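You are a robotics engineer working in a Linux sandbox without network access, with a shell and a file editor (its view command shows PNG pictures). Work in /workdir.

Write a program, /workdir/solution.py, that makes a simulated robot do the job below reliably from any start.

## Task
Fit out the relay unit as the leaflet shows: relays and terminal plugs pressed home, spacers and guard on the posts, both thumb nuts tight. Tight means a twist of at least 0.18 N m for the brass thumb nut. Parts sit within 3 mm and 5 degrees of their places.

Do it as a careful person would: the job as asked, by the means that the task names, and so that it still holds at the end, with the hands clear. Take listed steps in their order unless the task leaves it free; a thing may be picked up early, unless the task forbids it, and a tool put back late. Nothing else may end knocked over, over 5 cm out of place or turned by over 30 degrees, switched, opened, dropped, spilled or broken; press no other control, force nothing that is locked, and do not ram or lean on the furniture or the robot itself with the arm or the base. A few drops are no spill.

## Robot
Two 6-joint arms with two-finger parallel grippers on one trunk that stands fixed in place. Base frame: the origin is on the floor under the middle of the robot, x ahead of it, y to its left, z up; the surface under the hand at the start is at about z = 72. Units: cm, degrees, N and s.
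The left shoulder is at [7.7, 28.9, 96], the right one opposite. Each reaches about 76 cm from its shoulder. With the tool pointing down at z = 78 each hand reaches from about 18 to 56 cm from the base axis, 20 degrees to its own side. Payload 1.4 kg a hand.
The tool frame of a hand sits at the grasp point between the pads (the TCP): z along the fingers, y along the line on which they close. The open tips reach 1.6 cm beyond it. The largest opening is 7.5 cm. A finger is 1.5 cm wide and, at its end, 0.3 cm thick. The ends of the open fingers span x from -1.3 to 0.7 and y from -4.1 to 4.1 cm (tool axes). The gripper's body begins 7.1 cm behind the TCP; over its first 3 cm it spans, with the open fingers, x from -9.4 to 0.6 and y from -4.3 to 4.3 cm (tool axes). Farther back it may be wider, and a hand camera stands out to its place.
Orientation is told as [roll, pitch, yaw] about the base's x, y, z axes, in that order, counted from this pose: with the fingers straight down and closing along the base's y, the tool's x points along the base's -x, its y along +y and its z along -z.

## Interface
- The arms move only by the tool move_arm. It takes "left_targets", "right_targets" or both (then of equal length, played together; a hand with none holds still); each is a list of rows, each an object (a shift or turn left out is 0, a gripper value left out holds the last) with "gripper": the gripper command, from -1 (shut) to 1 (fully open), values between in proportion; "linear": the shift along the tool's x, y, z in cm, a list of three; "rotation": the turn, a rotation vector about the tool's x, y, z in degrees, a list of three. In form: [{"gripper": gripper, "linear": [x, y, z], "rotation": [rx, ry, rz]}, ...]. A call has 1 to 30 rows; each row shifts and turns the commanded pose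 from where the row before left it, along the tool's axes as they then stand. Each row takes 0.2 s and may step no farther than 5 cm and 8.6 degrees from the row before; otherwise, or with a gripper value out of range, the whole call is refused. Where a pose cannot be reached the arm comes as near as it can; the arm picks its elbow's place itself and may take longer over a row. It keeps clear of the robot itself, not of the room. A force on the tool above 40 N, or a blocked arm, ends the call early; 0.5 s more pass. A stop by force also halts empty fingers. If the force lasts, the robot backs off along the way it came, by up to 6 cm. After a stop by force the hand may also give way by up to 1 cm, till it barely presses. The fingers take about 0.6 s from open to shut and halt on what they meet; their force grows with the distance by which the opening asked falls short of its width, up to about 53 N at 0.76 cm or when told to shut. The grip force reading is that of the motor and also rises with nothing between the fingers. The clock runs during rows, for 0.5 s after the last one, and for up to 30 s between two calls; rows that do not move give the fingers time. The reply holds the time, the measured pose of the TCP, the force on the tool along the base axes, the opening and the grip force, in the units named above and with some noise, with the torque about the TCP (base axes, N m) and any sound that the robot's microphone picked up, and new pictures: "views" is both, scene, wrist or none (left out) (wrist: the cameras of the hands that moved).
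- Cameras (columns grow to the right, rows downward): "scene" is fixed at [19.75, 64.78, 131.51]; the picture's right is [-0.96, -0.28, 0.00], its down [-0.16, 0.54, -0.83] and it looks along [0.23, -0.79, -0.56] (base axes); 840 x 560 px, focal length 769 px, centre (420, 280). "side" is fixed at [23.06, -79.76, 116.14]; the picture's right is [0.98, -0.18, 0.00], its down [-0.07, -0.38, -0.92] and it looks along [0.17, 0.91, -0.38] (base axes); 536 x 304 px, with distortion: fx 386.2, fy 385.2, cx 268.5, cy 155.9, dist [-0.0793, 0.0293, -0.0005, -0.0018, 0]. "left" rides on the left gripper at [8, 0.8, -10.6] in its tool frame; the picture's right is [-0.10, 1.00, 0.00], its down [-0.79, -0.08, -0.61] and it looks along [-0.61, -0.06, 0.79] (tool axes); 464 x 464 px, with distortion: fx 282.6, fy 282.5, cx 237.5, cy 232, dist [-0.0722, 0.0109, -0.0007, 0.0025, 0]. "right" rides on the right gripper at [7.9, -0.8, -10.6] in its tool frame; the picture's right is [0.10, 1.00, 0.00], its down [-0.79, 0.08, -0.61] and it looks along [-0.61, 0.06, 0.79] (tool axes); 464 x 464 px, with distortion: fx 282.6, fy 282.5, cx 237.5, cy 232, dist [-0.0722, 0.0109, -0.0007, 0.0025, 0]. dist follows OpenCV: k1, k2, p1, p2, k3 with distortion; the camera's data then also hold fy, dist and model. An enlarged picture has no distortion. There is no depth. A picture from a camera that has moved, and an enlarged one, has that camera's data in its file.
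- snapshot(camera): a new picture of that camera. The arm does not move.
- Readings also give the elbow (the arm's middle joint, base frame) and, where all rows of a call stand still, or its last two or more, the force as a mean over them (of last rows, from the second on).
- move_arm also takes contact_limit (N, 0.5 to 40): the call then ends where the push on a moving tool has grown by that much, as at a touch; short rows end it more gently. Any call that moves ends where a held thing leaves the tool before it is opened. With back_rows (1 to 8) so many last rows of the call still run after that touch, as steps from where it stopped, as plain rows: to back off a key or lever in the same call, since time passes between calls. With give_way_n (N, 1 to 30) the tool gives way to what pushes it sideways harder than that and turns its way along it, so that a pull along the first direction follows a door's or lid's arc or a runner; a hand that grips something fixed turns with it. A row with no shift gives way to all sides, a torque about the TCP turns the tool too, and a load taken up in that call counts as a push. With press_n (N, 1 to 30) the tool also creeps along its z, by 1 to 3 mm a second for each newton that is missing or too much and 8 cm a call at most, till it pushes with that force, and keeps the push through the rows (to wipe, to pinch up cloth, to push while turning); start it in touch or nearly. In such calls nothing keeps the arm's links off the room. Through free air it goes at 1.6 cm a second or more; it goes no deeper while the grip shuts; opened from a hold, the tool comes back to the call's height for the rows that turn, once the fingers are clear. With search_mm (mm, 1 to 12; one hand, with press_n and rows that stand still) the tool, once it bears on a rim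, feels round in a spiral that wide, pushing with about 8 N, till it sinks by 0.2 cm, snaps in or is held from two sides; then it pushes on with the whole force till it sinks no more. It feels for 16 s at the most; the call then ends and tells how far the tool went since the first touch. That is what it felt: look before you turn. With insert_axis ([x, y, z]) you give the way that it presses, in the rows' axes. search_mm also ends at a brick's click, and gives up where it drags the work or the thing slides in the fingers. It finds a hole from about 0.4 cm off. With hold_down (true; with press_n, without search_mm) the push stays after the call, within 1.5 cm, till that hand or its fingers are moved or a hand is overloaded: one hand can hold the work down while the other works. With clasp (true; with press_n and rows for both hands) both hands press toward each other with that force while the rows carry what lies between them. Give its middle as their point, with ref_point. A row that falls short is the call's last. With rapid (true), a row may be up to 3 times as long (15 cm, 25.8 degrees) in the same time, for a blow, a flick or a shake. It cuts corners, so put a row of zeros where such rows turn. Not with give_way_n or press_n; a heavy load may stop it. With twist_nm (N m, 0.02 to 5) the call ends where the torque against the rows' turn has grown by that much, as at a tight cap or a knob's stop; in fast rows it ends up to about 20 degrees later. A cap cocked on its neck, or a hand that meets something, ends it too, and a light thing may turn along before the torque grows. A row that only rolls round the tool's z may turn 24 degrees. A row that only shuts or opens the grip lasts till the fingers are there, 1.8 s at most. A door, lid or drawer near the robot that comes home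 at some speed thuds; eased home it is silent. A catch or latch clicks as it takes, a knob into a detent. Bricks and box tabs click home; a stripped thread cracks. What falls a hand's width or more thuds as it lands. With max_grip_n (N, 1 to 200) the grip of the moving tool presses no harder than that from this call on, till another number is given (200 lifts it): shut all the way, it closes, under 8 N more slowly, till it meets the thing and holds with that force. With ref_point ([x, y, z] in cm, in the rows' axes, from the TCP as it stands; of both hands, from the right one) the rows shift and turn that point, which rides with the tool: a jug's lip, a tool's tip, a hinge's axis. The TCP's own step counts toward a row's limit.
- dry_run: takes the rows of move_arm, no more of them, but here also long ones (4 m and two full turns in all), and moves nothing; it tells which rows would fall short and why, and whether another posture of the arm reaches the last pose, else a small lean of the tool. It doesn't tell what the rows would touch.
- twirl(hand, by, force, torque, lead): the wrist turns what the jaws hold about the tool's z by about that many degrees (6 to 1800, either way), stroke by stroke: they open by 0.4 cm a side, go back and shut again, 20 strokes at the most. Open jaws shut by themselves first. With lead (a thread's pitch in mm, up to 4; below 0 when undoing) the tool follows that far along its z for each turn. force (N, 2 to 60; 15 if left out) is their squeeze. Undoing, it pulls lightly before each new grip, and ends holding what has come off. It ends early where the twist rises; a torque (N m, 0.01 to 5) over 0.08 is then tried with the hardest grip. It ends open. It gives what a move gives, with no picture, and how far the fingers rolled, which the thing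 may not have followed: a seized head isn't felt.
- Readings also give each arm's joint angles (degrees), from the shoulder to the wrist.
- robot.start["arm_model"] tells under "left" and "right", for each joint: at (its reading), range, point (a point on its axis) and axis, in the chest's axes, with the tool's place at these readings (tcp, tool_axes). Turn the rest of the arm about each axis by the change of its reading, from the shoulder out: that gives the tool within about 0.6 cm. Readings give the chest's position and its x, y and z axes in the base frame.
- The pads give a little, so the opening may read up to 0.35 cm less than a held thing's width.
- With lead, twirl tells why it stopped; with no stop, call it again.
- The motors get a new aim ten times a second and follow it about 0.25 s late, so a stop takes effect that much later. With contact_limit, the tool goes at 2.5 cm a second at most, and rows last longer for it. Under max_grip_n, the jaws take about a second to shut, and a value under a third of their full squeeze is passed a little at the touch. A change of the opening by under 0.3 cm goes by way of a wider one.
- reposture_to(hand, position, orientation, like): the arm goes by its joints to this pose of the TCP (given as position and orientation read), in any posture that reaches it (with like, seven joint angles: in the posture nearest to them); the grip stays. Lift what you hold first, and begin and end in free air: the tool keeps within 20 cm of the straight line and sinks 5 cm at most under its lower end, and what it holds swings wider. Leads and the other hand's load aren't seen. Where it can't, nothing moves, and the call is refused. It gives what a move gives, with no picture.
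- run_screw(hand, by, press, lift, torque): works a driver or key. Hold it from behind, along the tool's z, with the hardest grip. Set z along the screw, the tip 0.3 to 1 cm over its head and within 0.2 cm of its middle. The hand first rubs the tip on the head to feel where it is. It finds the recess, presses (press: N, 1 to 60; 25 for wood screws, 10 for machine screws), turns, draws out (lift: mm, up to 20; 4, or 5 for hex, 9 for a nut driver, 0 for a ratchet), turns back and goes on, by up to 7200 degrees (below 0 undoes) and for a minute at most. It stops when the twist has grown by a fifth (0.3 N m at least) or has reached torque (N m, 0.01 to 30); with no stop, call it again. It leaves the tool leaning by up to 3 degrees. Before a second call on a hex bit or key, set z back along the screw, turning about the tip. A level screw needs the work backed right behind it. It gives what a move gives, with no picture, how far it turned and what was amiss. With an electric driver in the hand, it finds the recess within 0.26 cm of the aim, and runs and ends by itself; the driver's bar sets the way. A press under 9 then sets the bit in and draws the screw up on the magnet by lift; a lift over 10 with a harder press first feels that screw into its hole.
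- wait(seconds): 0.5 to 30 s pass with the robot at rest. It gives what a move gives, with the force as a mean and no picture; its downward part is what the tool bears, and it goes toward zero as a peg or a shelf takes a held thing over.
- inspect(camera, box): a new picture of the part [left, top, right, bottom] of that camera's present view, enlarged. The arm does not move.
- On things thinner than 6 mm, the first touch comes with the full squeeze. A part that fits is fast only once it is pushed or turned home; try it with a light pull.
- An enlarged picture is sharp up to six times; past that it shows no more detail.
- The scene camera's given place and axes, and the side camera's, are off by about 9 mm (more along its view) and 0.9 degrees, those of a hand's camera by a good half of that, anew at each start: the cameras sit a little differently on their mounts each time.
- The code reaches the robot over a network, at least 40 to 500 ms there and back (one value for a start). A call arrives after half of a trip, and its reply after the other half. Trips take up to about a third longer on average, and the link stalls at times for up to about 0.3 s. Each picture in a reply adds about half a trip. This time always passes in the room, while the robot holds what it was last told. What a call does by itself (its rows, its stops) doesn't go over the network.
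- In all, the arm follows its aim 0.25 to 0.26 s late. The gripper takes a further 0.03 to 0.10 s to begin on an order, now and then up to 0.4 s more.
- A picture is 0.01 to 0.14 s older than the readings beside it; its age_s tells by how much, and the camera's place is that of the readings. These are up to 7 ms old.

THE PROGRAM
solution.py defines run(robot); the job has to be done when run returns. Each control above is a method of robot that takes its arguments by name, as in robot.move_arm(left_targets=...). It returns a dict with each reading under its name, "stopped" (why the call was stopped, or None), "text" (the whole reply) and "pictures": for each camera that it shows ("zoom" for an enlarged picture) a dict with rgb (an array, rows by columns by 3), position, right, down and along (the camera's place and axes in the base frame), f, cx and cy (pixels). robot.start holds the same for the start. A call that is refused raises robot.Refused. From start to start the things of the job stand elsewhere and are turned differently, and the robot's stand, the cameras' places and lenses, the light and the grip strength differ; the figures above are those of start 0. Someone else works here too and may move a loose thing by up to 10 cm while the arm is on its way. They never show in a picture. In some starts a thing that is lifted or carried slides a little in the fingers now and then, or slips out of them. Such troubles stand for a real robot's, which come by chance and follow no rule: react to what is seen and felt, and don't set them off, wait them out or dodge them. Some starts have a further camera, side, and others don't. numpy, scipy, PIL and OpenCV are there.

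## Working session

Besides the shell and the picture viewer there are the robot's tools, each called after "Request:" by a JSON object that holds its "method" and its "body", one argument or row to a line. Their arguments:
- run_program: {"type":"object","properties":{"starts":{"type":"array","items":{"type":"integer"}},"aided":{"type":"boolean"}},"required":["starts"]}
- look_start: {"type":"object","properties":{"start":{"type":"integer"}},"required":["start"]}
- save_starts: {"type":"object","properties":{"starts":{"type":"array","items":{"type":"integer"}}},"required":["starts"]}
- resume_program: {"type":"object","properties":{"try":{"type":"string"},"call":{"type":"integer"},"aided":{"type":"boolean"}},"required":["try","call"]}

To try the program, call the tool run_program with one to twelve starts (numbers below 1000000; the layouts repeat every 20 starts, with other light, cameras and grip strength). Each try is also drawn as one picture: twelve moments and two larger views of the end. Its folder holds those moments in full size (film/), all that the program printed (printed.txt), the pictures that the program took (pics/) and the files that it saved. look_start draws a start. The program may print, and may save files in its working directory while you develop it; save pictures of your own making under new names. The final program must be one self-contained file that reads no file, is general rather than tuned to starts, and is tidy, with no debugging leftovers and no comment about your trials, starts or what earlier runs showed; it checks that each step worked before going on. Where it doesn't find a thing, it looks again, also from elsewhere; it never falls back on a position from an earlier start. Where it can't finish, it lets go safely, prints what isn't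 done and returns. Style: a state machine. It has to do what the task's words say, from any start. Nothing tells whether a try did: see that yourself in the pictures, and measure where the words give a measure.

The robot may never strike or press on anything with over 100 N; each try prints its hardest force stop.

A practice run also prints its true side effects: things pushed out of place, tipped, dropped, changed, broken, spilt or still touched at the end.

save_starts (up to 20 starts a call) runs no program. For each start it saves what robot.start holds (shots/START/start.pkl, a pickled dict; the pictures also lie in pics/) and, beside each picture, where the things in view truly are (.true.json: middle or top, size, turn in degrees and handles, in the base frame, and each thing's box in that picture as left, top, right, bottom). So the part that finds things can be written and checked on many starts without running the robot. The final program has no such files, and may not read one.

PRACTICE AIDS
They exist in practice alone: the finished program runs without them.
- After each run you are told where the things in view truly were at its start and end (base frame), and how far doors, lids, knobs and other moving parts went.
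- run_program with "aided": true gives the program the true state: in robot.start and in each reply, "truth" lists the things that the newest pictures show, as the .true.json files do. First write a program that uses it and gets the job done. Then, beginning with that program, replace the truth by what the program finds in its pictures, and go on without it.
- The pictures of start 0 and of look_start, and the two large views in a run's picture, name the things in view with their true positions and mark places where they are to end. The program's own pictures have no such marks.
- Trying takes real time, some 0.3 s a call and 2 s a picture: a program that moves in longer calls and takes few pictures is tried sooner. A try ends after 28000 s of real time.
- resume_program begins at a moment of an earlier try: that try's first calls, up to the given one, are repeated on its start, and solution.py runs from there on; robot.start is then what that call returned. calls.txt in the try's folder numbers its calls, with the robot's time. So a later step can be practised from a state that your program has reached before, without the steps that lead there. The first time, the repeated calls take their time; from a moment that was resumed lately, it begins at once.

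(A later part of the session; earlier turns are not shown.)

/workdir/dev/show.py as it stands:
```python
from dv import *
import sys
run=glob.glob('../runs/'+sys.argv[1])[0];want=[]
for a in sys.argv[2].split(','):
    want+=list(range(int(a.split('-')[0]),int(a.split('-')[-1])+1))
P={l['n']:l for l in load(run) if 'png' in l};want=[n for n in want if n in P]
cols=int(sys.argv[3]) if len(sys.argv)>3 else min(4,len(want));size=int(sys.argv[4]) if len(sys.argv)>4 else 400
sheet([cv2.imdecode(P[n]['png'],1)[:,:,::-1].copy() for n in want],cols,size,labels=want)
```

Request:
{"method": "run_program", "body": {
  "starts": [0,5]
}}

```text
start 0: the program ran to its end; ended at 2472 s after 1543 calls; force stops 0; side effects: none; picture: runs/017_start0/film.png
truly, at the start (base frame, cm): white spacer middle [57.4, 17.8, 74.4], turned -32.0 degrees; white spacer middle [28.9, 3.9, 72.6], turned 88.0 degrees; relay guard middle [37.5, -17.3, 74.6], turned -89.0 degrees; yellow relay middle [38.8, 10.5, 75.0], turned 74.0 degrees; yellow relay middle [40.6, 21.3, 74.1], turned 103.0 degrees; yellow relay middle [50.0, -17.7, 75.0], turned -121.0 degrees; orange terminal plug middle [30.2, -22.0, 73.0], turned 13.0 degrees; green terminal plug middle [52.2, -28.4, 73.0], turned -61.0 degrees; blue terminal plug middle [31.9, -10.1, 73.9], turned 63.0 degrees; brass thumb nut middle [35.6, 3.4, 73.5], turned -18.0 degrees; brass thumb nut middle [43.0, -22.4, 73.5], turned 68.0 degrees; relay unit middle [48.7, -0.3, 76.7], turned -90.0 degrees; relay unit leaflet middle [66.9, -2.8, 86.5], turned -90.0 degrees
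truly, at the end (base frame, cm): white spacer middle [50.5, 6.9, 76.5], turned -127.0 degrees; white spacer middle [48.6, -6.5, 76.5], turned 89.0 degrees; relay guard middle [37.5, -17.3, 74.6], turned -89.0 degrees; yellow relay middle [49.4, 0.2, 76.6], turned -98.0 degrees; yellow relay middle [50.0, 3.9, 76.5], turned -98.0 degrees; yellow relay middle [49.0, -3.5, 76.5], turned -98.0 degrees; orange terminal plug middle [45.6, 5.8, 75.1], turned -97.0 degrees; green terminal plug middle [44.9, 1.4, 75.2], turned -98.0 degrees; blue terminal plug middle [44.2, -3.7, 75.1], turned -99.0 degrees; brass thumb nut middle [35.6, 3.4, 73.5], turned -18.0 degrees; brass thumb nut middle [43.0, -22.4, 73.5], turned 68.0 degrees
Not done: 1 spacer not fitted, 1 guard not fitted, 2 nut not fitted

start 5: the program ran to its end; ended at 2497 s after 1717 calls; force stops 1, the hardest at 40 N; side effects: none; picture: runs/017_start5/film.png
truly, at the start (base frame, cm): white spacer middle [37.7, 9.6, 75.3], turned -137.0 degrees; white spacer middle [51.7, 25.8, 74.4], turned -150.0 degrees; relay guard middle [38.1, -8.8, 74.6], turned -86.0 degrees; yellow relay middle [46.0, 26.9, 74.1], turned -44.0 degrees; yellow relay middle [51.5, 21.3, 75.0], turned 72.0 degrees; yellow relay middle [57.4, 15.1, 74.1], turned -10.0 degrees; orange terminal plug middle [33.8, 9.4, 73.9], turned -179.0 degrees; green terminal plug middle [56.6, -11.7, 73.6], turned 17.0 degrees; blue terminal plug middle [37.8, 16.7, 73.9], turned 51.0 degrees; brass thumb nut middle [45.6, 19.2, 73.5], turned -157.0 degrees; brass thumb nut middle [49.0, -11.1, 73.5], turned -85.0 degrees; relay unit middle [48.7, 4.7, 76.7], turned -90.0 degrees; relay unit leaflet middle [66.9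, 2.2, 86.5], turned -90.0 degrees
truly, at the end (base frame, cm): white spacer middle [50.5, 11.5, 76.5], turned 157.0 degrees; white spacer middle [50.5, -2.1, 76.5], turned 111.0 degrees; relay guard middle [50.5, 4.7, 78.8], turned 90.0 degrees; yellow relay middle [50.5, 0.9, 76.5], turned -90.0 degrees; yellow relay middle [50.5, 8.3, 76.5], turned -90.0 degrees; yellow relay middle [50.6, 4.6, 76.6], turned -90.0 degrees; orange terminal plug middle [45.8, 9.6, 75.1], turned -90.0 degrees; green terminal plug middle [45.8, 5.1, 75.1], turned -90.0 degrees; blue terminal plug middle [45.8, 0.0, 75.1], turned -90.0 degrees; brass thumb nut middle [50.5, 11.4, 80.0], turned 152.0 degrees; brass thumb nut middle [50.5, -2.2, 80.0], turned 121.0 degrees
The relay unit is fitted out.
```

```bash
cd /workdir; grep -E "^##|SETBACK|plan|route|peck|examine|seated|leads" runs/017_start0/out.txt | cut -c1-170 | head -190
```

```text
## PREPARE None clock 0
## CHOOSE None clock 51
## EXAMINE relay clock 51
examine relay [14, 15] [1.33 -17.21 -0.61 0.33 0.69 -30.50] sup 0.78 match 0.78 lead 0.46
## PICK relay clock 71
  plan right width 2.7 total 0.6 tool [10.38 -18.16 58.87] at [1.34 -17.22 1.00]
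## ROUTE relay clock 86
  route True [1.80 -3.70 1.00 0.00 0.00 0.00] tool [15.67 -15.14 89.10]
## INSERT relay clock 86
 peck [0.00 0.00]
 peck [0.00 -0.06]
 peck [0.00 -0.09]
 peck [-0.03 -0.09]
 peck [-0.09 -0.06]
 peck [-0.09 -0.09]
 peck [-0.12 -0.09]
 peck [-0.12 -0.09]
 peck [-0.15 -0.06]
  seated [0.01 0.00 -0.01 0.90 -0.50 -0.58] sup 0.73 match 0.78 pic 77
## CHOOSE relay clock 235
## EXAMINE relay clock 235
examine relay [78, 79] [-9.77 10.72 -0.68 -2.23 0.67 164.03] sup 0.75 match 0.76 lead 1.51
## PICK relay clock 251
  plan left width 2.7 total 1.1 tool [11.41 -17.95 73.54] at [-9.80 10.74 0.68]
## ROUTE relay clock 265
  route True [1.80 3.70 1.00 0.00 0.00 0.00] tool [-15.30 -15.70 -88.73]
## INSERT relay clock 265
 peck [0.00 0.00]
 peck [-0.03 0.03]
 peck [-0.06 0.06]
 peck [-0.06 0.09]
 peck [-0.06 0.09]
 peck [-0.06 0.12]
 peck [-0.06 0.12]
 peck [-0.09 0.12]
 peck [-0.12 0.09]
 peck [-0.15 0.03]
SETBACK Setback('the relay did not go onto its seat')
## RECOVER relay clock 420
## CHOOSE relay clock 441
## EXAMINE relay clock 441
examine relay [146, 147] [-7.94 21.41 -1.76 -2.61 0.14 -167.18] sup 0.68 match 0.79 lead 1.47
## PICK relay clock 447
  plan left width 2.7 total 3.2 tool [-1.28 1.43 -77.19] at [-7.90 21.41 -0.40]
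## ROUTE relay clock 464
  route True [1.80 3.70 1.00 0.00 0.00 0.00] tool [-0.37 -0.26 90.62]
## INSERT relay clock 464
 peck [0.00 0.00]
 peck [0.00 0.00]
  seated [-0.01 0.00 0.11 1.24 -0.57 0.03] sup 0.62 match 0.72 pic 169
## CHOOSE relay clock 520
## EXAMINE relay clock 520
examine relay [170, 171] [-10.75 13.16 -0.66 -0.43 0.78 58.46] sup 0.75 match 0.79 lead 1.54
## PICK relay clock 531
  plan right width 2.1 total 1.0 tool [15.29 -27.33 57.07] at [-10.74 13.18 1.00]
## ROUTE relay clock 557
  route True [1.80 0.00 1.00 0.00 0.00 0.00] tool [0.72 -29.08 0.13]
## INSERT relay clock 557
 peck [0.00 0.00]
 peck [-0.03 0.00]
 peck [-0.03 0.00]
 peck [-0.03 0.00]
 peck [-0.03 0.00]
 peck [-0.06 0.00]
 peck [-0.06 0.00]
 peck [-0.06 0.00]
 peck [-0.06 0.00]
 peck [-0.06 0.00]
SETBACK Setback('the relay did not go onto its seat')
## RECOVER relay clock 704
## CHOOSE relay clock 723
## EXAMINE relay clock 723
examine relay [236, 237] [0.94 -15.98 -0.64 0.28 0.83 -29.51] sup 0.77 match 0.82 lead 0.49
## PICK relay clock 732
  plan right width 2.7 total 0.9 tool [10.55 -18.10 59.85] at [0.95 -15.99 1.00]
## ROUTE relay clock 748
  route True [1.80 0.00 1.00 0.00 0.00 0.00] tool [16.37 -16.00 89.18]
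## INSERT relay clock 748
 peck [0.00 0.00]
 peck [0.00 0.00]
 peck [0.00 0.00]
 peck [0.00 0.00]
 peck [0.00 0.00]
 peck [-0.06 -0.06]
 peck [-0.12 -0.06]
 peck [-0.15 -0.03]
 peck [-0.15 -0.06]
 peck [-0.12 -0.09]
SETBACK Setback('the relay did not go onto its seat')
## RECOVER relay clock 886
## CHOOSE relay clock 908
## EXAMINE relay clock 908
examine relay [296, 297] [1.02 -15.60 -0.62 0.71 0.63 -59.00] sup 0.81 match 0.81 lead 1.62
## PICK relay clock 914
  plan right width 2.1 total 1.1 tool [-15.43 -27.28 -57.60] at [1.03 -15.63 1.00]
## ROUTE relay clock 929
  route True [1.80 0.00 1.00 0.00 0.00 0.00] tool [-0.03 -31.40 0.12]
## INSERT relay clock 929
 peck [0.00 0.00]
 peck [-0.03 0.00]
 peck [-0.03 0.00]
 peck [-0.03 0.00]
 peck [-0.06 0.00]
 peck [-0.06 0.00]
 peck [-0.06 0.00]
 peck [-0.06 0.00]
 peck [-0.06 0.00]
 peck [-0.06 -0.03]
SETBACK Setback('the relay did not go onto its seat')
## RECOVER relay clock 1076
## CHOOSE relay clock 1096
## EXAMINE relay clock 1096
examine relay [362, 363] [0.73 -15.82 -0.63 0.34 0.80 -29.04] sup 0.78 match 0.80 lead 0.46
## PICK relay clock 1104
  plan right width 2.1 total 1.3 tool [-7.60 -29.35 -28.37] at [0.75 -15.83 1.00]
## ROUTE relay clock 1118
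  route True [1.80 0.00 1.00 0.00 0.00 0.00] tool [-0.13 -30.10 0.06]
## INSERT relay clock 1118
 peck [0.00 0.00]
 peck [0.06 0.00]
  seated [0.01 0.02 -0.00 -0.35 -0.30 -0.01] sup 0.92 match 0.88 pic 385
## CHOOSE relay clock 1167
## EXAMINE orange plug clock 1167
examine orange plug [386, 387] [-18.22 -21.56 -2.29 -0.62 -0.42 102.81] sup 0.94 match 0.84 lead 0.23
## PICK orange plug clock 1177
  plan right width 1.5 total 6.8 tool [-0.13 -0.64 12.81] at [-18.23 -21.56 -1.29]
## ROUTE orange plug clock 1196
  route False [0.83 -15.86 -1.06 0.00 0.00 30.00] tool [-0.27 0.37 -59.93]
## PUT_DOWN orange plug clock 1196
## EXAMINE orange plug clock 1210
examine orange plug [390, 391] [0.51 -15.85 -1.40 -0.09 -0.45 30.00] sup 0.90 match 0.85 lead 0.07
examine orange plug [390, 391, 392] [0.50 -15.89 -1.38 -0.40 -0.33 30.04] sup 0.90 match 0.85 lead 0.12
## PICK orange plug clock 1223
  plan right width 2.0 total 1.4 tool [4.85 -19.87 29.80] at [0.49 -15.89 -0.38]
## ROUTE orange plug clock 1241
  route True [-2.89 5.00 0.00 0.00 0.00 0.00] tool [-0.26 -21.59 -0.42]
## INSERT orange plug clock 1241
 peck [0.00 0.00]
  seated [-0.02 -0.03 0.03 -0.27 -0.67 0.94] sup 0.83 match 0.85 pic 408
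## CHOOSE orange plug clock 1278
## EXAMINE green plug clock 1278
examine green plug [409, 410] [3.57 -27.88 -2.21 0.14 -0.33 29.54] sup 0.93 match 0.66 lead 0.10
examine green plug [409, 410, 411] [3.60 -27.90 -2.17 -0.20 -0.25 29.57] sup 0.93 match 0.62 lead 0.18
## PICK green plug clock 1291
  plan right width 2.9 total 0.9 tool [5.16 -19.55 29.27] at [3.59 -27.90 -0.96]
## ROUTE green plug clock 1310
  route True [-2.89 0.50 0.00 0.00 0.00 0.00] tool [0.25 -21.02 0.01]
## INSERT green plug clock 1310
 peck [0.00 0.00]
  seated [-0.05 -0.01 0.09 -0.82 -2.35 0.35] sup 0.90 match 0.84 pic 427
## CHOOSE green plug clock 1343
## EXAMINE blue plug clock 1343
examine blue plug [428, 429] [-16.55 -9.81 -1.31 -0.46 -0.54 152.58] sup 0.93 match 0.77 lead 0.26
## PICK blue plug clock 1352
  plan right width 3.8 total 3.1 tool [13.30 -3.25 152.07] at [-16.56 -9.82 -0.06]
## ROUTE blue plug clock 1372
  route True [-2.89 -4.60 0.00 0.00 0.00 0.00] tool [-0.05 -10.81 -0.34]
## INSERT blue plug clock 1372
 peck [0.00 0.00]
  seated [-0.02 -0.01 0.02 -0.12 0.02 -0.10] sup 0.90 match 0.88 pic 445
## CHOOSE blue plug clock 1408
## EXAMINE spacer clock 1408
examine spacer [446, 447] [-22.74 3.41 2.66 121.27 -84.96 37.04] sup 0.15 match 1.01 lead 0.16
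examine spacer [446, 447, 448] [-17.59 3.99 -1.39 -123.58 -5.85 121.53] sup 0.67 match 0.87 lead 0.53
## PICK spacer clock 1421
  plan left width 1.4 total 10.6 tool [0.00 -0.00 -1.98] at [-20.04 4.07 -1.26]
## ROUTE spacer clock 1452
  route False [-7.17 13.69 -0.36 -69.28 69.28 69.28] tool [-0.15 -0.11 -90.08]
## PUT_DOWN spacer clock 1452
## EXAMINE spacer clock 1467
examine spacer [451, 452] [-7.40 17.76 -0.57 69.32 69.68 -68.07] sup 0.86 match 0.94 lead 1.80
## PICK spacer clock 1473
  plan left width 1.4 total 5.1 tool [-31.58 31.14 86.76] at [-7.37 15.31 -0.36]
## ROUTE spacer clock 1492
  route True [1.80 6.80 4.90 127.28 -127.28 -0.00] tool [-38.54 -38.73 -83.82]
## INSERT spacer clock 1492
SETBACK Setback('the unit is not seen where it stood')
## RECOVER spacer clock 1498
## SURVEY spacer clock 1521
leads spacer 0.87 [11.60 8.50 1.40] 0.20 [2.70 -0.00 6.90] 0.19 [3.00 3.50 6.60] 0.13 [2.80 -3.60 6.90] 0.11 [-4.40 1.70 -1.00] -0.01 [-4.60 6.00 -0.80] -0.03 [-4.70 -5.7
## CHOOSE spacer clock 1560
## EXAMINE spacer clock 1560
examine spacer [467, 468] [8.92 17.76 -2.10 1.35 -1.55 179.33] sup 0.78 match 0.72 lead 0.50
## PICK spacer clock 1579
  plan left width 1.4 total 1.3 tool [-0.17 -30.00 -0.64] at [8.96 17.72 0.49]
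## ROUTE spacer clock 1597
  route True [1.80 6.80 0.00 0.00 0.00 90.00] tool [-22.96 -23.05 -87.81]
## INSERT spacer clock 1597
 peck [0.00 0.00]
  seated [0.01 -0.05 0.05 0.79 1.17 2.64] sup 0.88 match 0.91 pic 482
```

```bash
cd /workdir; awk '/## INSERT relay clock 557/,/SETBACK/' runs/017_start0/out.txt | cut -c1-200 | head -50; echo; awk '/## INSERT relay clock 86/,/## CHOOSE/' runs/017_start0/out.txt | grep -v "unit\|in hand" | cut -c1-200 | head -70
```

```text
## INSERT relay clock 557
checkpoint 389 INSERT
  unit [-0.06 0.18 0.12] [-0.08 0.08 -0.24] sup 0.89 match 0.78 seen 588 pic 174
  in hand [-0.13 0.01 0.05 0.08 1.11 -0.27] sup 0.76 match 0.77 | wide [0.00 0.03 0.00 1.05 -0.93 0.06] sup 0.77 match 0.71 pic 175
  measured [-0.09 0.08 5.38 0.40 2.20 0.66]
  unit [0.03 0.00 0.10] [-0.12 -0.05 -0.04] sup 0.88 match 0.72 seen 729 pic 176
  in hand [-0.12 0.01 0.04 -0.06 0.87 0.01] sup 0.70 match 0.79 | wide [0.01 0.02 -0.01 0.40 -0.94 0.09] sup 0.69 match 0.75 pic 177
  measured [0.06 -0.09 1.55 0.50 -0.05 -0.37]
 peck [0.00 0.00]
  unit [0.02 0.02 0.11] [-0.11 -0.04 -0.06] sup 0.88 match 0.73 seen 750 pic 178
  in hand [-0.11 0.01 0.03 -0.10 0.70 -0.03] sup 0.67 match 0.73 | wide [0.02 0.02 -0.02 0.66 -1.06 0.18] sup 0.70 match 0.69 pic 179
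  measured [0.07 0.11 1.30 0.34 -0.22 0.10]
  push -0.10 [0.18 0.07 0.55 0.17 -0.53 0.00] F [3.10 2.40 2.00] M [0.00 0.08 -0.02] w 2.04 
  unit [0.02 0.00 0.12] [-0.11 -0.07 -0.06] sup 0.87 match 0.72 seen 757 pic 180
  in hand [-0.00 0.03 0.01 0.70 -0.73 0.13] sup 0.77 match 0.76 | wide [-0.00 0.03 0.02 0.85 -0.73 0.17] sup 0.75 match 0.76 pic 181
  measured [0.15 0.02 0.54 -0.43 -1.92 -0.55]
  push -0.90 [0.10 -0.18 0.43 -0.67 -0.82 -0.52] F [-4.00 -1.80 4.60] M [-0.06 -0.04 -0.17] w 2.04 
  unit [-0.07 0.19 0.19] [-0.11 0.00 -0.20] sup 0.85 match 0.72 seen 735 pic 182
  in hand [0.00 0.02 0.00 0.69 -0.79 0.10] sup 0.78 match 0.75 | wide [0.00 0.03 0.01 0.81 -0.79 0.14] sup 0.77 match 0.75 pic 183
  measured [0.16 0.03 0.51 -0.68 -0.96 -0.35]
 peck [-0.03 0.00]
  unit [-0.09 0.15 0.08] [-0.11 -0.07 -0.14] sup 0.86 match 0.76 seen 750 pic 184
  in hand [0.01 0.02 -0.01 0.65 -0.89 0.16] sup 0.75 match 0.76 | wide [0.01 0.02 -0.01 0.74 -0.91 0.19] sup 0.74 match 0.75 pic 185
  measured [-0.04 -0.06 1.02 0.09 -0.18 -0.04]
  push -0.10 [0.14 0.00 0.62 0.08 -0.38 -0.14] F [-1.00 -1.10 3.10] M [0.02 0.01 -0.06] w 2.04 
  unit [-0.07 0.16 0.15] [-0.15 -0.01 -0.14] sup 0.85 match 0.73 seen 748 pic 186
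  in hand [0.01 0.02 0.01 0.59 -1.21 0.18] sup 0.74 match 0.77 | wide [0.01 0.03 0.01 0.67 -1.24 0.22] sup 0.74 match 0.77 pic 187
  measured [0.16 0.01 0.68 0.18 -0.76 -0.13]
  push -0.90 [0.02 -0.01 0.48 -0.08 -0.36 -0.19] F [-3.70 -3.70 4.80] M [0.00 0.07 -0.14] w 2.04 
  unit [-0.09 0.17 0.18] [-0.15 -0.00 -0.17] sup 0.83 match 0.73 seen 754 pic 188
  in hand [0.01 0.02 0.01 0.61 -1.25 0.19] sup 0.76 match 0.72 | wide [0.00 0.03 0.01 0.70 -1.26 0.22] sup 0.76 match 0.72 pic 189
  measured [0.17 0.01 0.52 -0.09 -0.41 -0.18]
 peck [-0.03 0.00]
  unit [-0.01 0.06 0.09] [-0.12 0.02 -0.08] sup 0.87 match 0.75 seen 736 pic 190
  in hand [0.01 0.02 0.01 0.52 -1.23 0.25] sup 0.67 match 0.72 | wide [0.01 0.03 0.01 0.65 -1.26 0.32] sup 0.67 match 0.71 pic 191
  measured [0.08 -0.01 1.28 0.16 -0.21 -0.08]
  push -0.10 [0.15 0.04 0.64 0.25 -0.51 -0.03] F [0.10 -0.50 3.00] M [-0.03 0.10 -0.03] w 2.04 
  unit [0.02 0.04 0.16] [-0.17 0.02 -0.01] sup 0.85 match 0.76 seen 754 pic 192
  in hand [0.01 0.02 -0.00 0.53 -1.34 0.27] sup 0.74 match 0.71 | wide [0.01 0.02 -0.00 0.60 -1.37 0.32] sup 0.74 match 0.71 pic 193
  measured [0.15 0.01 0.72 0.31 -0.62 -0.11]
  push -0.90 [0.10 -0.09 0.51 0.15 -0.42 -0.01] F [-9.60 -7.40 7.90] M [0.00 0.11 -0.13] w 2.04 
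  unit [-0.06 0.12 0.19] [-0.13 0.01 -0.10] sup 0.83 match 0.73 seen 740 pic 194
  in hand [0.01 0.02 0.01 0.52 -1.26 0.26] sup 0.74 match 0.73 | wide [0.01 0.03 0.01 0.62 -1.29 0.31] sup 0.74 match 0.73 pic 195
  measured [0.17 0.01 0.52 0.10 -0.32 0.08]
 peck [-0.03 0.00]
  unit [-0.03 0.08 0.09] [-0.11 -0.01 -0.05] sup 0.87 match 0.75 seen 755 pic 196
  in hand [0.01 0.02 0.01 0.53 -1.26 0.33] sup 0.73 match 0.73 | wide [0.01 0.03 0.01 0.62 -1.29 0.37] sup 0.73 match 0.73 pic 197
  measured [-0.10 -0.12 1.10 -0.06 0.19 0.27]
  push -0.10 [0.15 0.03 0.61 -0.07 -0.31 -0.02] F [-3.00 -1.80 2.20] M [0.02 0.00 -0.10] w 2.04 
  unit [-0.01 0.06 0.16] [-0.14 0.01 -0.07] sup 0.86 match 0.73 seen 754 pic 198

## INSERT relay clock 86
checkpoint 44 INSERT
  measured [-0.01 0.07 7.31 -0.21 -0.46 -0.23]
  measured [-0.05 0.33 1.90 0.54 -0.13 0.24]
 peck [0.00 0.00]
  measured [0.11 -0.19 1.19 -2.03 -0.55 -0.01]
  push -0.10 [0.02 -0.02 0.47 0.29 -0.41 -0.11] F [0.20 0.10 2.30] M [-0.06 0.02 0.03] w 2.63 
  measured [-0.00 0.01 0.54 0.20 -0.25 -0.22]
  push -0.90 [0.02 0.03 0.49 0.30 -0.15 -0.29] F [-0.70 0.20 4.60] M [-0.11 0.02 0.07] w 2.63 
  measured [-0.00 0.04 0.50 1.38 -0.21 -0.22]
 peck [0.00 -0.06]
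  measured [0.08 -0.19 1.24 0.86 0.07 0.45]
  push -0.10 [0.00 0.05 0.58 0.02 -0.04 0.14] F [-0.90 -0.20 3.10] M [0.01 0.08 0.06] w 2.63 
  measured [0.00 0.05 0.57 -1.70 -0.33 -0.49]
  push -0.90 [0.06 -0.12 0.49 -0.37 -0.13 -0.25] F [-2.10 -1.90 5.20] M [-0.06 0.09 0.00] w 2.63 
  measured [0.00 0.02 0.50 -0.01 -0.03 -0.25]
 peck [0.00 -0.09]
  measured [0.01 -0.10 1.27 1.08 0.24 -0.14]
  push -0.10 [0.12 0.06 0.61 0.37 -0.16 -0.15] F [1.60 0.80 3.70] M [-0.04 0.12 0.02] w 2.63 
  measured [0.17 -0.23 0.65 -0.92 -0.43 -0.06]
 peck [-0.03 -0.09]
  measured [-0.06 0.13 1.33 1.39 0.28 -0.09]
  push -0.10 [0.05 0.10 0.66 0.09 -0.13 -0.00] F [0.40 0.30 2.10] M [-0.02 0.05 0.01] w 2.63 
  measured [0.06 -0.12 0.66 -1.21 0.11 0.36]
  push -0.90 [0.10 -0.13 0.67 -0.10 -0.43 -0.24] F [4.90 2.60 3.60] M [-0.17 0.15 0.01] w 2.63 
  measured [0.10 -0.13 0.67 -0.14 -0.78 -0.61]
 peck [-0.09 -0.06]
  measured [-0.11 -0.06 1.13 1.36 0.04 -0.01]
  push -0.10 [0.10 0.08 0.53 0.13 -0.08 -0.13] F [1.60 1.00 2.40] M [0.00 0.01 -0.05] w 2.63 
  measured [0.00 0.03 0.55 -1.25 -0.21 -0.08]
  push -0.90 [0.04 -0.09 0.45 -0.24 -0.28 -0.32] F [1.50 1.10 3.50] M [-0.03 0.06 0.06] w 2.63 
  measured [0.00 0.03 0.49 0.08 -0.32 -0.23]
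 peck [-0.09 -0.09]
  measured [-0.10 -0.14 1.07 -0.22 -0.10 0.00]
  push -0.10 [0.10 0.06 0.67 0.18 0.00 0.03] F [-0.20 -0.40 2.60] M [-0.05 0.04 -0.05] w 2.63 
  measured [0.01 0.02 0.68 -0.00 -0.06 -0.00]
  push -0.90 [-0.00 0.06 0.51 -0.01 -0.15 -0.23] F [1.20 0.70 3.80] M [0.01 0.06 -0.02] w 2.63 
  measured [0.00 0.03 0.54 1.07 0.07 -0.23]
 peck [-0.12 -0.09]
  measured [0.01 -0.16 1.34 -0.26 -0.23 0.02]
  push -0.10 [0.13 0.09 0.63 0.13 -0.32 -0.12] F [-2.30 -1.20 2.60] M [-0.02 0.02 0.00] w 2.63 
  measured [0.00 0.02 0.63 -0.25 -0.54 -0.05]
  push -0.90 [0.06 -0.07 0.49 -0.26 -0.35 -0.29] F [-5.70 -2.90 3.80] M [-0.07 -0.04 0.00] w 2.63 
  measured [0.00 0.02 0.52 -0.16 -0.26 -0.23]
 peck [-0.12 -0.09]
  measured [-0.15 0.01 1.25 1.02 0.03 0.06]
  push -0.10 [0.08 0.09 0.60 0.32 -0.17 0.11] F [-0.50 -0.90 2.70] M [-0.02 0.08 0.07] w 2.63 
  measured [0.04 -0.15 0.65 -0.80 -0.28 -0.04]
  push -0.90 [0.08 -0.09 0.59 -0.09 -0.17 -0.32] F [1.90 1.30 5.70] M [-0.15 0.15 0.00] w 2.63 
  measured [0.06 -0.13 0.66 0.89 -0.09 -0.24]
 peck [-0.15 -0.06]
  measured [0.00 -0.19 1.31 0.47 0.00 -0.11]
  push -0.10 [0.15 0.09 0.54 0.16 -0.47 -0.25] F [1.20 0.70 2.50] M [0.02 0.05 -0.01] w 2.63 
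  measured [0.00 0.04 0.55 -0.92 -0.58 -0.08]
  push -0.90 [0.03 -0.05 0.39 -0.22 -0.38 -0.33] F [-7.60 -4.80 4.70] M [-0.03 -0.04 0.05] w 2.63 
  measured [0.01 0.03 0.47 -0.41 -0.44 -0.25]
  push -1.50 [0.06 -0.07 0.40 -0.10 -0.44 -0.36] F [-2.20 -1.70 6.70] M [-0.08 0.09 0.04] w 2.63 
  push -2.10 [0.07 -0.12 0.25 -0.20 -0.35 -0.33] F [-10.40 -4.50 8.30] M [-0.04 0.00 0.04] w 2.63 
  push -2.70 [0.04 -0.04 0.19 -0.00 -0.34 -0.33] F [-1.80 -0.70 10.00] M [-0.08 0.10 0.06] w 2.63 
  push -3.30 [0.01 0.02 -0.03 -0.00 -0.34 -0.33] F [-2.20 -1.70 10.70] M [-0.10 0.15 0.05] w 2.63 
  push -3.90 [0.04 -0.02 -0.17 0.10 -0.34 -0.33] F [-3.90 -2.80 12.50] M [-0.13 0.13 0.06] w 2.63  heard: snap
  measured [0.01 -0.07 0.07 0.27 -0.49 -0.21]
  seated [0.01 0.00 -0.01 0.90 -0.50 -0.58] sup 0.73 match 0.78 pic 77
## CHOOSE relay clock 235
```

```bash
cd /workdir; awk '/## INSERT spacer clock 1492/,0' runs/017_start0/out.txt | grep -v "^checkpoint\|^spots" | cut -c1-190 | head -90
```

```text
## INSERT spacer clock 1492
  unit [-0.04 -0.11 0.02] [0.10 -0.12 -0.04] sup 0.41 match 0.48 seen 654 pic 455
SETBACK Setback('the unit is not seen where it stood')
## RECOVER spacer clock 1498
## SURVEY spacer clock 1521
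  find unit (array([0.09, 0.05, 0.09, 0.07, 0.12, 0.07]), np.float64(0.7365680235825349))
leads spacer 0.87 [11.60 8.50 1.40] 0.20 [2.70 -0.00 6.90] 0.19 [3.00 3.50 6.60] 0.13 [2.80 -3.60 6.90] 0.11 [-4.40 1.70 -1.00] -0.01 [-4.60 6.00 -0.80] -0.03 [-4.70 -5.70 -1.00] -0.07 [-4.6
## CHOOSE spacer clock 1560
## EXAMINE spacer clock 1560
examine spacer [467, 468] [8.92 17.76 -2.10 1.35 -1.55 179.33] sup 0.78 match 0.72 lead 0.50
## PICK spacer clock 1579
  plan left width 1.4 total 1.3 tool [-0.17 -30.00 -0.64] at [8.96 17.72 0.49]
  pick fit [0.57 -0.15 0.08 0.05 -1.46 1.36] sup 0.48 match 0.99 pic 469
  at grasp [0.05 0.01 -0.02 0.03 0.01 -0.30]
  closed 1.28 1.4
  in hand [-0.06 0.01 0.05 0.06 -0.67 0.02] sup 0.40 match 0.72 | wide [-0.24 0.00 0.31 -0.01 3.62 0.29] sup 0.42 match 0.75 pic 470
## ROUTE spacer clock 1597
  route True [1.80 6.80 0.00 0.00 0.00 90.00] tool [-22.96 -23.05 -87.81]
## INSERT spacer clock 1597
  unit [0.11 0.01 0.07] [-0.00 0.17 -0.25] sup 0.62 match 0.70 seen 717 pic 471
  in hand [-0.03 0.03 0.01 0.15 -0.26 -0.07] sup 0.37 match 0.68 | wide [-0.18 -0.00 0.22 -0.22 4.03 0.28] sup 0.38 match 0.71 pic 472
  measured [0.28 -0.35 9.39 -0.19 -0.71 0.54]
  unit [0.10 0.02 0.15] [0.18 0.51 -0.19] sup 0.68 match 0.75 seen 737 pic 473
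  in hand [0.11 0.05 0.16 0.34 2.31 -0.11] sup 0.54 match 0.61 | wide [-0.20 0.01 0.25 -0.16 5.23 0.04] sup 0.54 match 0.64 pic 474
  measured [0.10 -0.09 7.67 -0.40 -2.32 -0.14]
 peck [0.00 0.00]
  unit [0.01 -0.16 0.17] [0.23 0.34 -0.10] sup 0.70 match 0.70 seen 761 pic 475
  in hand [0.06 0.03 0.11 0.12 0.05 -0.04] sup 0.49 match 0.72 | wide [-0.15 0.01 0.19 -0.04 3.66 0.18] sup 0.49 match 0.72 pic 476
  measured [-0.33 0.14 7.14 0.09 2.36 0.03]
  push 5.80 [0.03 -0.07 5.62 -0.20 0.08 -0.05] F [0.20 0.60 0.00] M [-0.02 0.04 0.01] w 1.27 
  unit [0.06 0.03 0.16] [0.21 0.50 -0.26] sup 0.72 match 0.76 seen 746 pic 477
  in hand [-0.02 0.01 0.03 -0.06 0.83 0.05] sup 0.50 match 0.61 | wide [0.08 -0.01 0.74 0.66 -0.61 0.61] sup 0.72 match 0.73 pic 478
  measured [-0.14 -0.06 5.06 -0.23 0.71 -0.73]
  push -0.30 [-0.03 -0.06 0.17 -0.26 0.15 -0.20] F [0.30 0.20 0.70] M [-0.03 0.09 -0.02] w 1.27 
  unit [0.03 0.03 0.20] [0.14 0.71 -0.22] sup 0.71 match 0.75 seen 686 pic 479
  in hand [0.08 0.03 -0.12 0.21 -0.27 0.10] sup 0.84 match 0.68 | wide [0.35 0.07 -0.48 0.37 -2.34 0.09] sup 0.85 match 0.64 pic 480
  measured [-0.04 -0.06 0.28 -0.34 0.35 -0.43]
  unit [0.08 -0.01 0.17] [0.06 0.59 -0.05] sup 0.66 match 0.81 seen 751 pic 481
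  seated [0.01 -0.05 0.05 0.79 1.17 2.64] sup 0.88 match 0.91 pic 482
## CHOOSE spacer clock 1626
## EXAMINE spacer clock 1626
examine spacer [483, 484] [-7.79 18.56 -0.58 71.42 66.87 -67.29] sup 0.90 match 0.94 lead 1.84
## PICK spacer clock 1633
  plan left width 1.4 total 6.4 tool [-31.08 31.43 85.39] at [-7.81 16.11 -0.36]
  pick fit [-0.04 0.59 -0.01 -0.26 0.19 -0.06] sup 0.96 match 0.88 pic 485
  at grasp [-0.03 0.01 0.04 -0.03 -0.00 -0.10]
  closed 1.24 1.4
  in hand [0.11 0.00 0.10 0.11 -0.72 0.01] sup 0.92 match 0.83 | wide [0.10 0.01 0.11 0.48 -0.66 0.33] sup 0.92 match 0.82 pic 486
## ROUTE spacer clock 1651
  route True [1.80 -6.80 4.90 127.28 -127.28 -0.00] tool [-38.48 -38.63 -83.82]
## INSERT spacer clock 1651
  unit [0.04 -0.23 -0.04] [0.03 -0.49 -0.11] sup 0.39 match 0.44 seen 106 pic 487
SETBACK Setback('the unit is not seen where it stood')
## RECOVER spacer clock 1660
## SURVEY spacer clock 1684
  find unit (array([-0.78, 1.00, 0.22, 0.08, -0.04, -9.16]), np.float64(0.755633993591559))
leads spacer 0.88 [11.70 8.80 1.60] 0.29 [1.90 6.00 4.70] 0.26 [2.20 7.60 6.80] 0.09 [-5.70 1.10 -1.20] 0.07 [-6.40 -3.70 -1.00] 0.00 [4.60 5.50 -1.40] -0.00 [-6.00 -1.10 -1.20] -0.03 [1.60 
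## CHOOSE spacer clock 1721
## EXAMINE spacer clock 1721
examine spacer [499, 500] [-13.53 15.34 -0.62 92.48 42.88 -83.93] sup 0.84 match 0.94 lead 1.77
## PICK spacer clock 1740
  plan left width 1.4 total 6.4 tool [-15.66 27.20 58.43] at [-14.76 13.23 -0.36]
  pick fit [-0.10 0.43 -0.04 -0.46 -0.48 -0.21] sup 0.82 match 0.90 pic 501
  at grasp [0.02 -0.06 -0.07 0.26 0.07 -0.02]
  closed 1.24 1.4
  in hand [-0.08 -0.03 0.18 0.07 -1.98 0.18] sup 0.86 match 0.81 | wide [-0.23 -0.03 0.32 0.56 1.57 0.54] sup 0.72 match 0.82 pic 502
## ROUTE spacer clock 1756
  route True [-0.09 -6.00 4.90 179.77 9.17 0.00] tool [2.92 -57.82 5.54]
## INSERT spacer clock 1756
  unit [0.16 0.02 -0.13] [-0.04 -0.12 -9.03] sup 0.36 match 0.38 seen 319 pic 503
SETBACK Setback('the unit is not seen where it stood')
## RECOVER spacer clock 1764
## SURVEY spacer clock 1789
  find unit (array([-1.08, 0.87, 0.00, 0.06, 0.02, -9.20]), np.float64(0.7569576265666951))
leads spacer 0.26 [1.90 5.90 4.70] 0.18 [2.20 7.30 7.00] 0.04 [-7.20 -5.70 1.40] 0.02 [0.90 0.30 6.80] 0.01 [4.50 6.10 -1.60] -0.00 [-5.00 7.10 -0.20] -0.03 [-5.10 6.90 -0.20] -0.08 [0.30 -3
## CHOOSE spacer clock 1825
## EXAMINE spacer clock 1825
examine spacer [515, 516] [-13.47 15.53 -0.64 90.22 52.61 -91.45] sup 0.82 match 0.95 lead 1.77
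## PICK spacer clock 1843
  plan left width 1.4 total 5.5 tool [31.31 18.05 -116.84] at [-14.70 13.41 -0.36]
  pick fit [-0.02 0.31 -0.10 0.05 -0.22 -0.55] sup 0.96 match 0.93 pic 517
  at grasp [0.03 -0.02 0.02 0.15 0.07 0.15]
  closed 1.24 1.4
  in hand [0.06 -0.02 0.09 0.07 0.07 0.08] sup 0.68 match 0.89 | wide [0.04 -0.02 0.12 0.37 0.77 0.35] sup 0.69 match 0.89 pic 518
## ROUTE spacer clock 1863
  route True [-0.09 -6.00 0.00 0.00 0.00 5.84] tool [3.08 -59.95 5.41]
## INSERT spacer clock 1863
  unit [-0.18 -0.13 0.15] [-0.11 0.07 -9.59] sup 0.60 match -0.33 seen 90 pic 519
  in hand [-0.00 0.01 -0.01 -0.46 -0.76 0.80] sup 0.44 match 0.50 | wide [0.26 0.04 -0.16 -0.18 -6.80 0.21] sup 0.50 match 0.46 pic 520
  measured [-0.41 0.07 9.04 1.41 -0.63 0.42]
```

```bash
cd /workdir/dev; python3 show.py 017_start0 455,456,469,470,476,478,487,503,519,520,485,486 4 380
```

```text
(no output)
```

View /workdir/view/a.png

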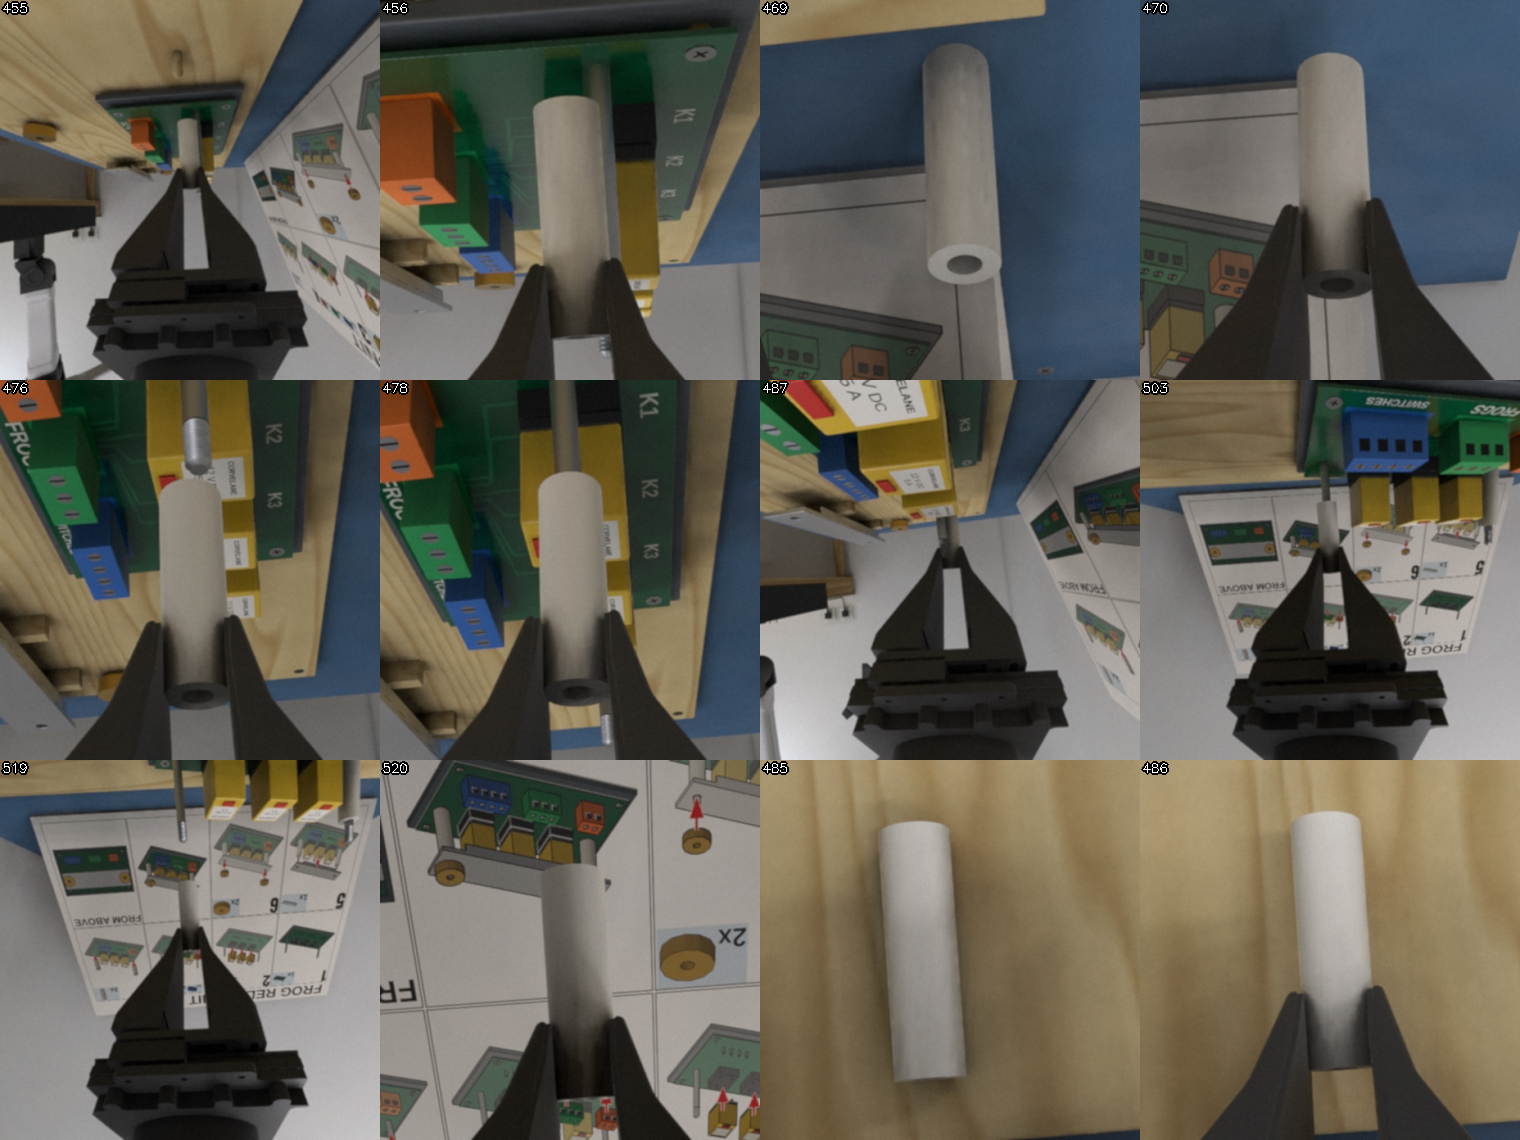

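```bash
cd /workdir; grep -E "^## (EXAM|REC|SUR|SCREW|PUT|MAKE)|SETBACK|route|examine|seated" runs/017_start5/out.txt | cut -c1-130 | awk '/SCREW/{s=1} !(s&&/seated/)' | head -90; grep -c peck runs/017_start5/out.txt; grep -n -i "stopped" runs/017_start5/out.txt | cut -c1-250 | head
```

```text
## EXAMINE relay clock 47
examine relay [14, 15] [9.07 10.32 -1.62 1.20 -0.90 80.98] sup 0.63 match 0.73 lead 0.44
  route True [1.80 0.00 1.00 0.00 0.00 0.00] tool [-24.97 -25.75 -87.57]
  seated [-0.00 0.04 0.01 -1.28 -0.07 -0.22] sup 0.72 match 0.85 pic 31
## EXAMINE relay clock 104
examine relay [32, 33] [2.90 16.61 -0.73 -0.29 0.35 161.69] sup 0.84 match 0.81 lead 1.65
  route True [1.80 3.70 1.00 0.00 0.00 0.00] tool [-7.52 -7.84 -89.29]
  seated [0.00 0.08 0.06 0.21 -0.29 0.02] sup 0.67 match 0.75 pic 55
## EXAMINE relay clock 174
examine relay [56, 57] [-2.65 22.07 -1.61 -0.44 1.02 45.47] sup 0.75 match 0.69 lead 0.53
  route True [1.80 -3.70 1.00 0.00 0.00 0.00] tool [-24.59 -24.42 -87.90]
SETBACK Setback('the relay did not go onto its seat')
## RECOVER relay clock 325
## EXAMINE relay clock 342
examine relay [120, 121] [-14.34 -1.15 -0.59 -0.31 0.67 0.22] sup 0.77 match 0.77 lead 0.57
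  route True [1.80 -3.70 1.00 0.00 0.00 0.00] tool [15.83 -16.22 88.64]
SETBACK Setback('the relay did not go onto its seat')
## RECOVER relay clock 499
## EXAMINE relay clock 516
examine relay [186, 187] [-13.91 -0.87 -0.69 0.26 0.32 -29.62] sup 0.79 match 0.77 lead 1.56
  route True [1.80 -3.70 1.00 0.00 0.00 0.00] tool [15.23 -15.22 88.84]
  seated [0.00 0.03 -0.03 0.25 -0.66 0.17] sup 0.76 match 0.77 pic 203
## EXAMINE orange plug clock 569
examine orange plug [204, 205] [-14.69 4.70 -1.44 0.48 0.14 -88.55] sup 0.94 match 0.90 lead 0.17
  route True [-2.89 5.00 0.00 0.00 0.00 0.00] tool [-0.61 -40.34 0.43]
SETBACK Setback('the orange plug is not seen as it should sit in the fingers')
## RECOVER orange plug clock 640
## EXAMINE orange plug clock 658
examine orange plug [226, 227] [-14.10 1.16 -1.37 -0.28 -0.31 -60.54] sup 0.93 match 0.84 lead 0.08
examine orange plug [226, 227, 228] [-14.05 1.22 -1.33 0.14 -0.37 -60.42] sup 0.92 match 0.85 lead 0.14
  route True [-2.89 5.00 0.00 0.00 0.00 0.00] tool [-0.16 -29.82 0.27]
  seated [-0.05 -0.00 0.05 0.23 -0.47 -0.55] sup 0.81 match 0.83 pic 244
## EXAMINE green plug clock 714
examine green plug [245, 246] [7.54 -16.28 -1.51 -21.67 17.28 -72.07] sup 0.84 match 0.62 lead 0.76
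  route False [-14.17 1.14 -1.06 0.00 0.00 -30.00] tool [26.49 -45.66 55.74]
## PUT_DOWN green plug clock 744
## EXAMINE green plug clock 759
examine green plug [249, 250] [-14.13 1.21 -1.29 -0.18 -0.34 149.90] sup 0.96 match 0.80 lead 0.23
  route True [-2.89 0.50 0.00 0.00 0.00 0.00] tool [-15.74 -15.87 -88.95]
  seated [0.00 -0.03 -0.03 -0.14 -0.06 0.39] sup 0.92 match 0.89 pic 272
## EXAMINE blue plug clock 834
examine blue plug [273, 274] [-10.72 12.04 -1.45 -0.53 0.29 141.61] sup 0.94 match 0.78 lead 0.20
  route True [-2.89 -4.60 0.00 0.00 0.00 0.00] tool [-16.29 -15.50 -89.15]
  seated [0.00 0.04 0.04 -0.39 -0.58 -0.14] sup 0.90 match 0.86 pic 290
## EXAMINE spacer clock 889
examine spacer [291, 292] [-10.86 5.07 3.65 100.91 148.68 -0.33] sup 0.92 match 0.91 lead 1.83
  route True [1.80 6.80 4.90 155.88 90.00 0.00] tool [-15.21 -15.58 -88.92]
  seated [0.04 -0.04 0.01 -0.14 -0.48 -1.47] sup 0.98 match 0.97 pic 310
## EXAMINE spacer clock 1004
examine spacer [311, 312] [2.96 21.01 2.69 50.76 172.63 -0.28] sup 0.99 match 0.93 lead 1.92
  route True [1.80 -6.80 4.90 155.88 90.00 0.00] tool [-31.90 -31.20 -85.73]
SETBACK Setback('the left arm was held up on its way')
## RECOVER spacer clock 1033
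## EXAMINE spacer clock 1052
examine spacer [315, 316] [-14.40 2.24 3.70 127.15 126.98 -0.25] sup 0.95 match 0.88 lead 1.83
  route True [1.80 -6.80 4.90 127.28 127.28 0.00] tool [23.43 -23.88 87.77]
  seated [-0.02 0.04 0.03 0.00 0.79 0.47] sup 0.97 match 0.91 pic 330
## SURVEY spacer clock 1134
## EXAMINE spacer clock 1169
examine spacer [341, 342] [1.84 6.71 5.09 -92.32 -153.48 -1.80] sup 0.76 match 0.84 lead 1.61
## SURVEY spacer clock 1180
## EXAMINE spacer clock 1215
examine spacer [353, 354] [1.65 6.68 5.18 36.32 -174.93 0.76] sup 0.57 match 0.70 lead 1.28
## MAKE_ROOM spacer clock 1224
## EXAMINE spacer clock 1224
examine spacer [355, 356] [-4.14 8.06 9.57 22.29 114.68 -105.20] sup 0.37 match 0.91 lead 1.28
examine spacer [355, 356, 357] [-4.68 3.32 9.75 -35.23 106.44 129.01] sup 0.36 match 0.87 lead 0.21
## SURVEY spacer clock 1237
## EXAMINE spacer clock 1271
examine spacer [368, 369] [2.20 -3.67 4.80 32.65 -169.49 -1.55] sup 0.39 match 0.25 lead 0.08
examine spacer [368, 369, 370] [1.90 -6.75 5.08 65.97 -166.77 0.25] sup 0.74 match 0.73 lead 1.47
## EXAMINE guard clock 1293
examine guard [371, 372] [-10.52 -13.53 0.62 0.28 0.72 4.68] sup 0.82 match 0.96 lead 0.38
  route True [1.80 0.00 4.90 0.00 0.00 0.00] tool [-15.82 -15.63 -88.95]
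SETBACK Setback('the guard did not go down its post')
## RECOVER guard clock 1383
## EXAMINE guard clock 1401
examine guard [403, 404] [-13.35 1.49 -0.66 -0.90 0.35 60.11] sup 0.79 match 0.93 lead 0.42
  route False [-13.17 1.14 -0.26 -0.00 -0.00 -120.00] tool [-0.09 -0.22 -29.84]
## PUT_DOWN guard clock 1429
## EXAMINE guard clock 1446
examine guard [407, 408] [-13.53 1.11 -0.54 -1.15 -0.28 -120.13] sup 0.88 match 0.92 lead 0.39
  route True [1.94 -0.55 4.90 -0.00 -0.00 -179.97] tool [-23.60 -23.51 -87.95]
SETBACK Setback('the guard did not go onto its seat')
## RECOVER guard clock 1580
## EXAMINE guard clock 1598
examine guard [455, 456] [-13.15 1.31 -0.56 -0.13 -0.11 -89.99] sup 0.86 match 0.86 lead 0.42
  route True [1.94 -0.55 4.90 -0.00 -0.00 -179.97] tool [-15.54 -15.62 -89.09]
  seated [-0.12 -0.05 0.02 0.32 -0.24 0.05] sup 0.91 match 0.98 pic 474
## EXAMINE nut clock 1651
54
1282:  stroke False angle 64 (array([-0.03, 0.11, 0.00]), np.float64(64.49952957669085)) F [-3.60 -2.10 -0.50] M [0.06 0.05 -0.14] w 2.34  stops so far: 1, the hardest at 40 N stopped in row 8 (right hand): the torque grew by the amount asked; the co
1450:  stroke False angle 4 (array([-0.11, -0.09, 0.03]), np.float64(4.260311200089092)) F [1.80 -0.80 0.70] M [-0.08 -0.01 -0.04] w 2.34  stops so far: 1, the hardest at 40 N stopped in row 11 (left hand): the torque grew by the amount asked; the co
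```

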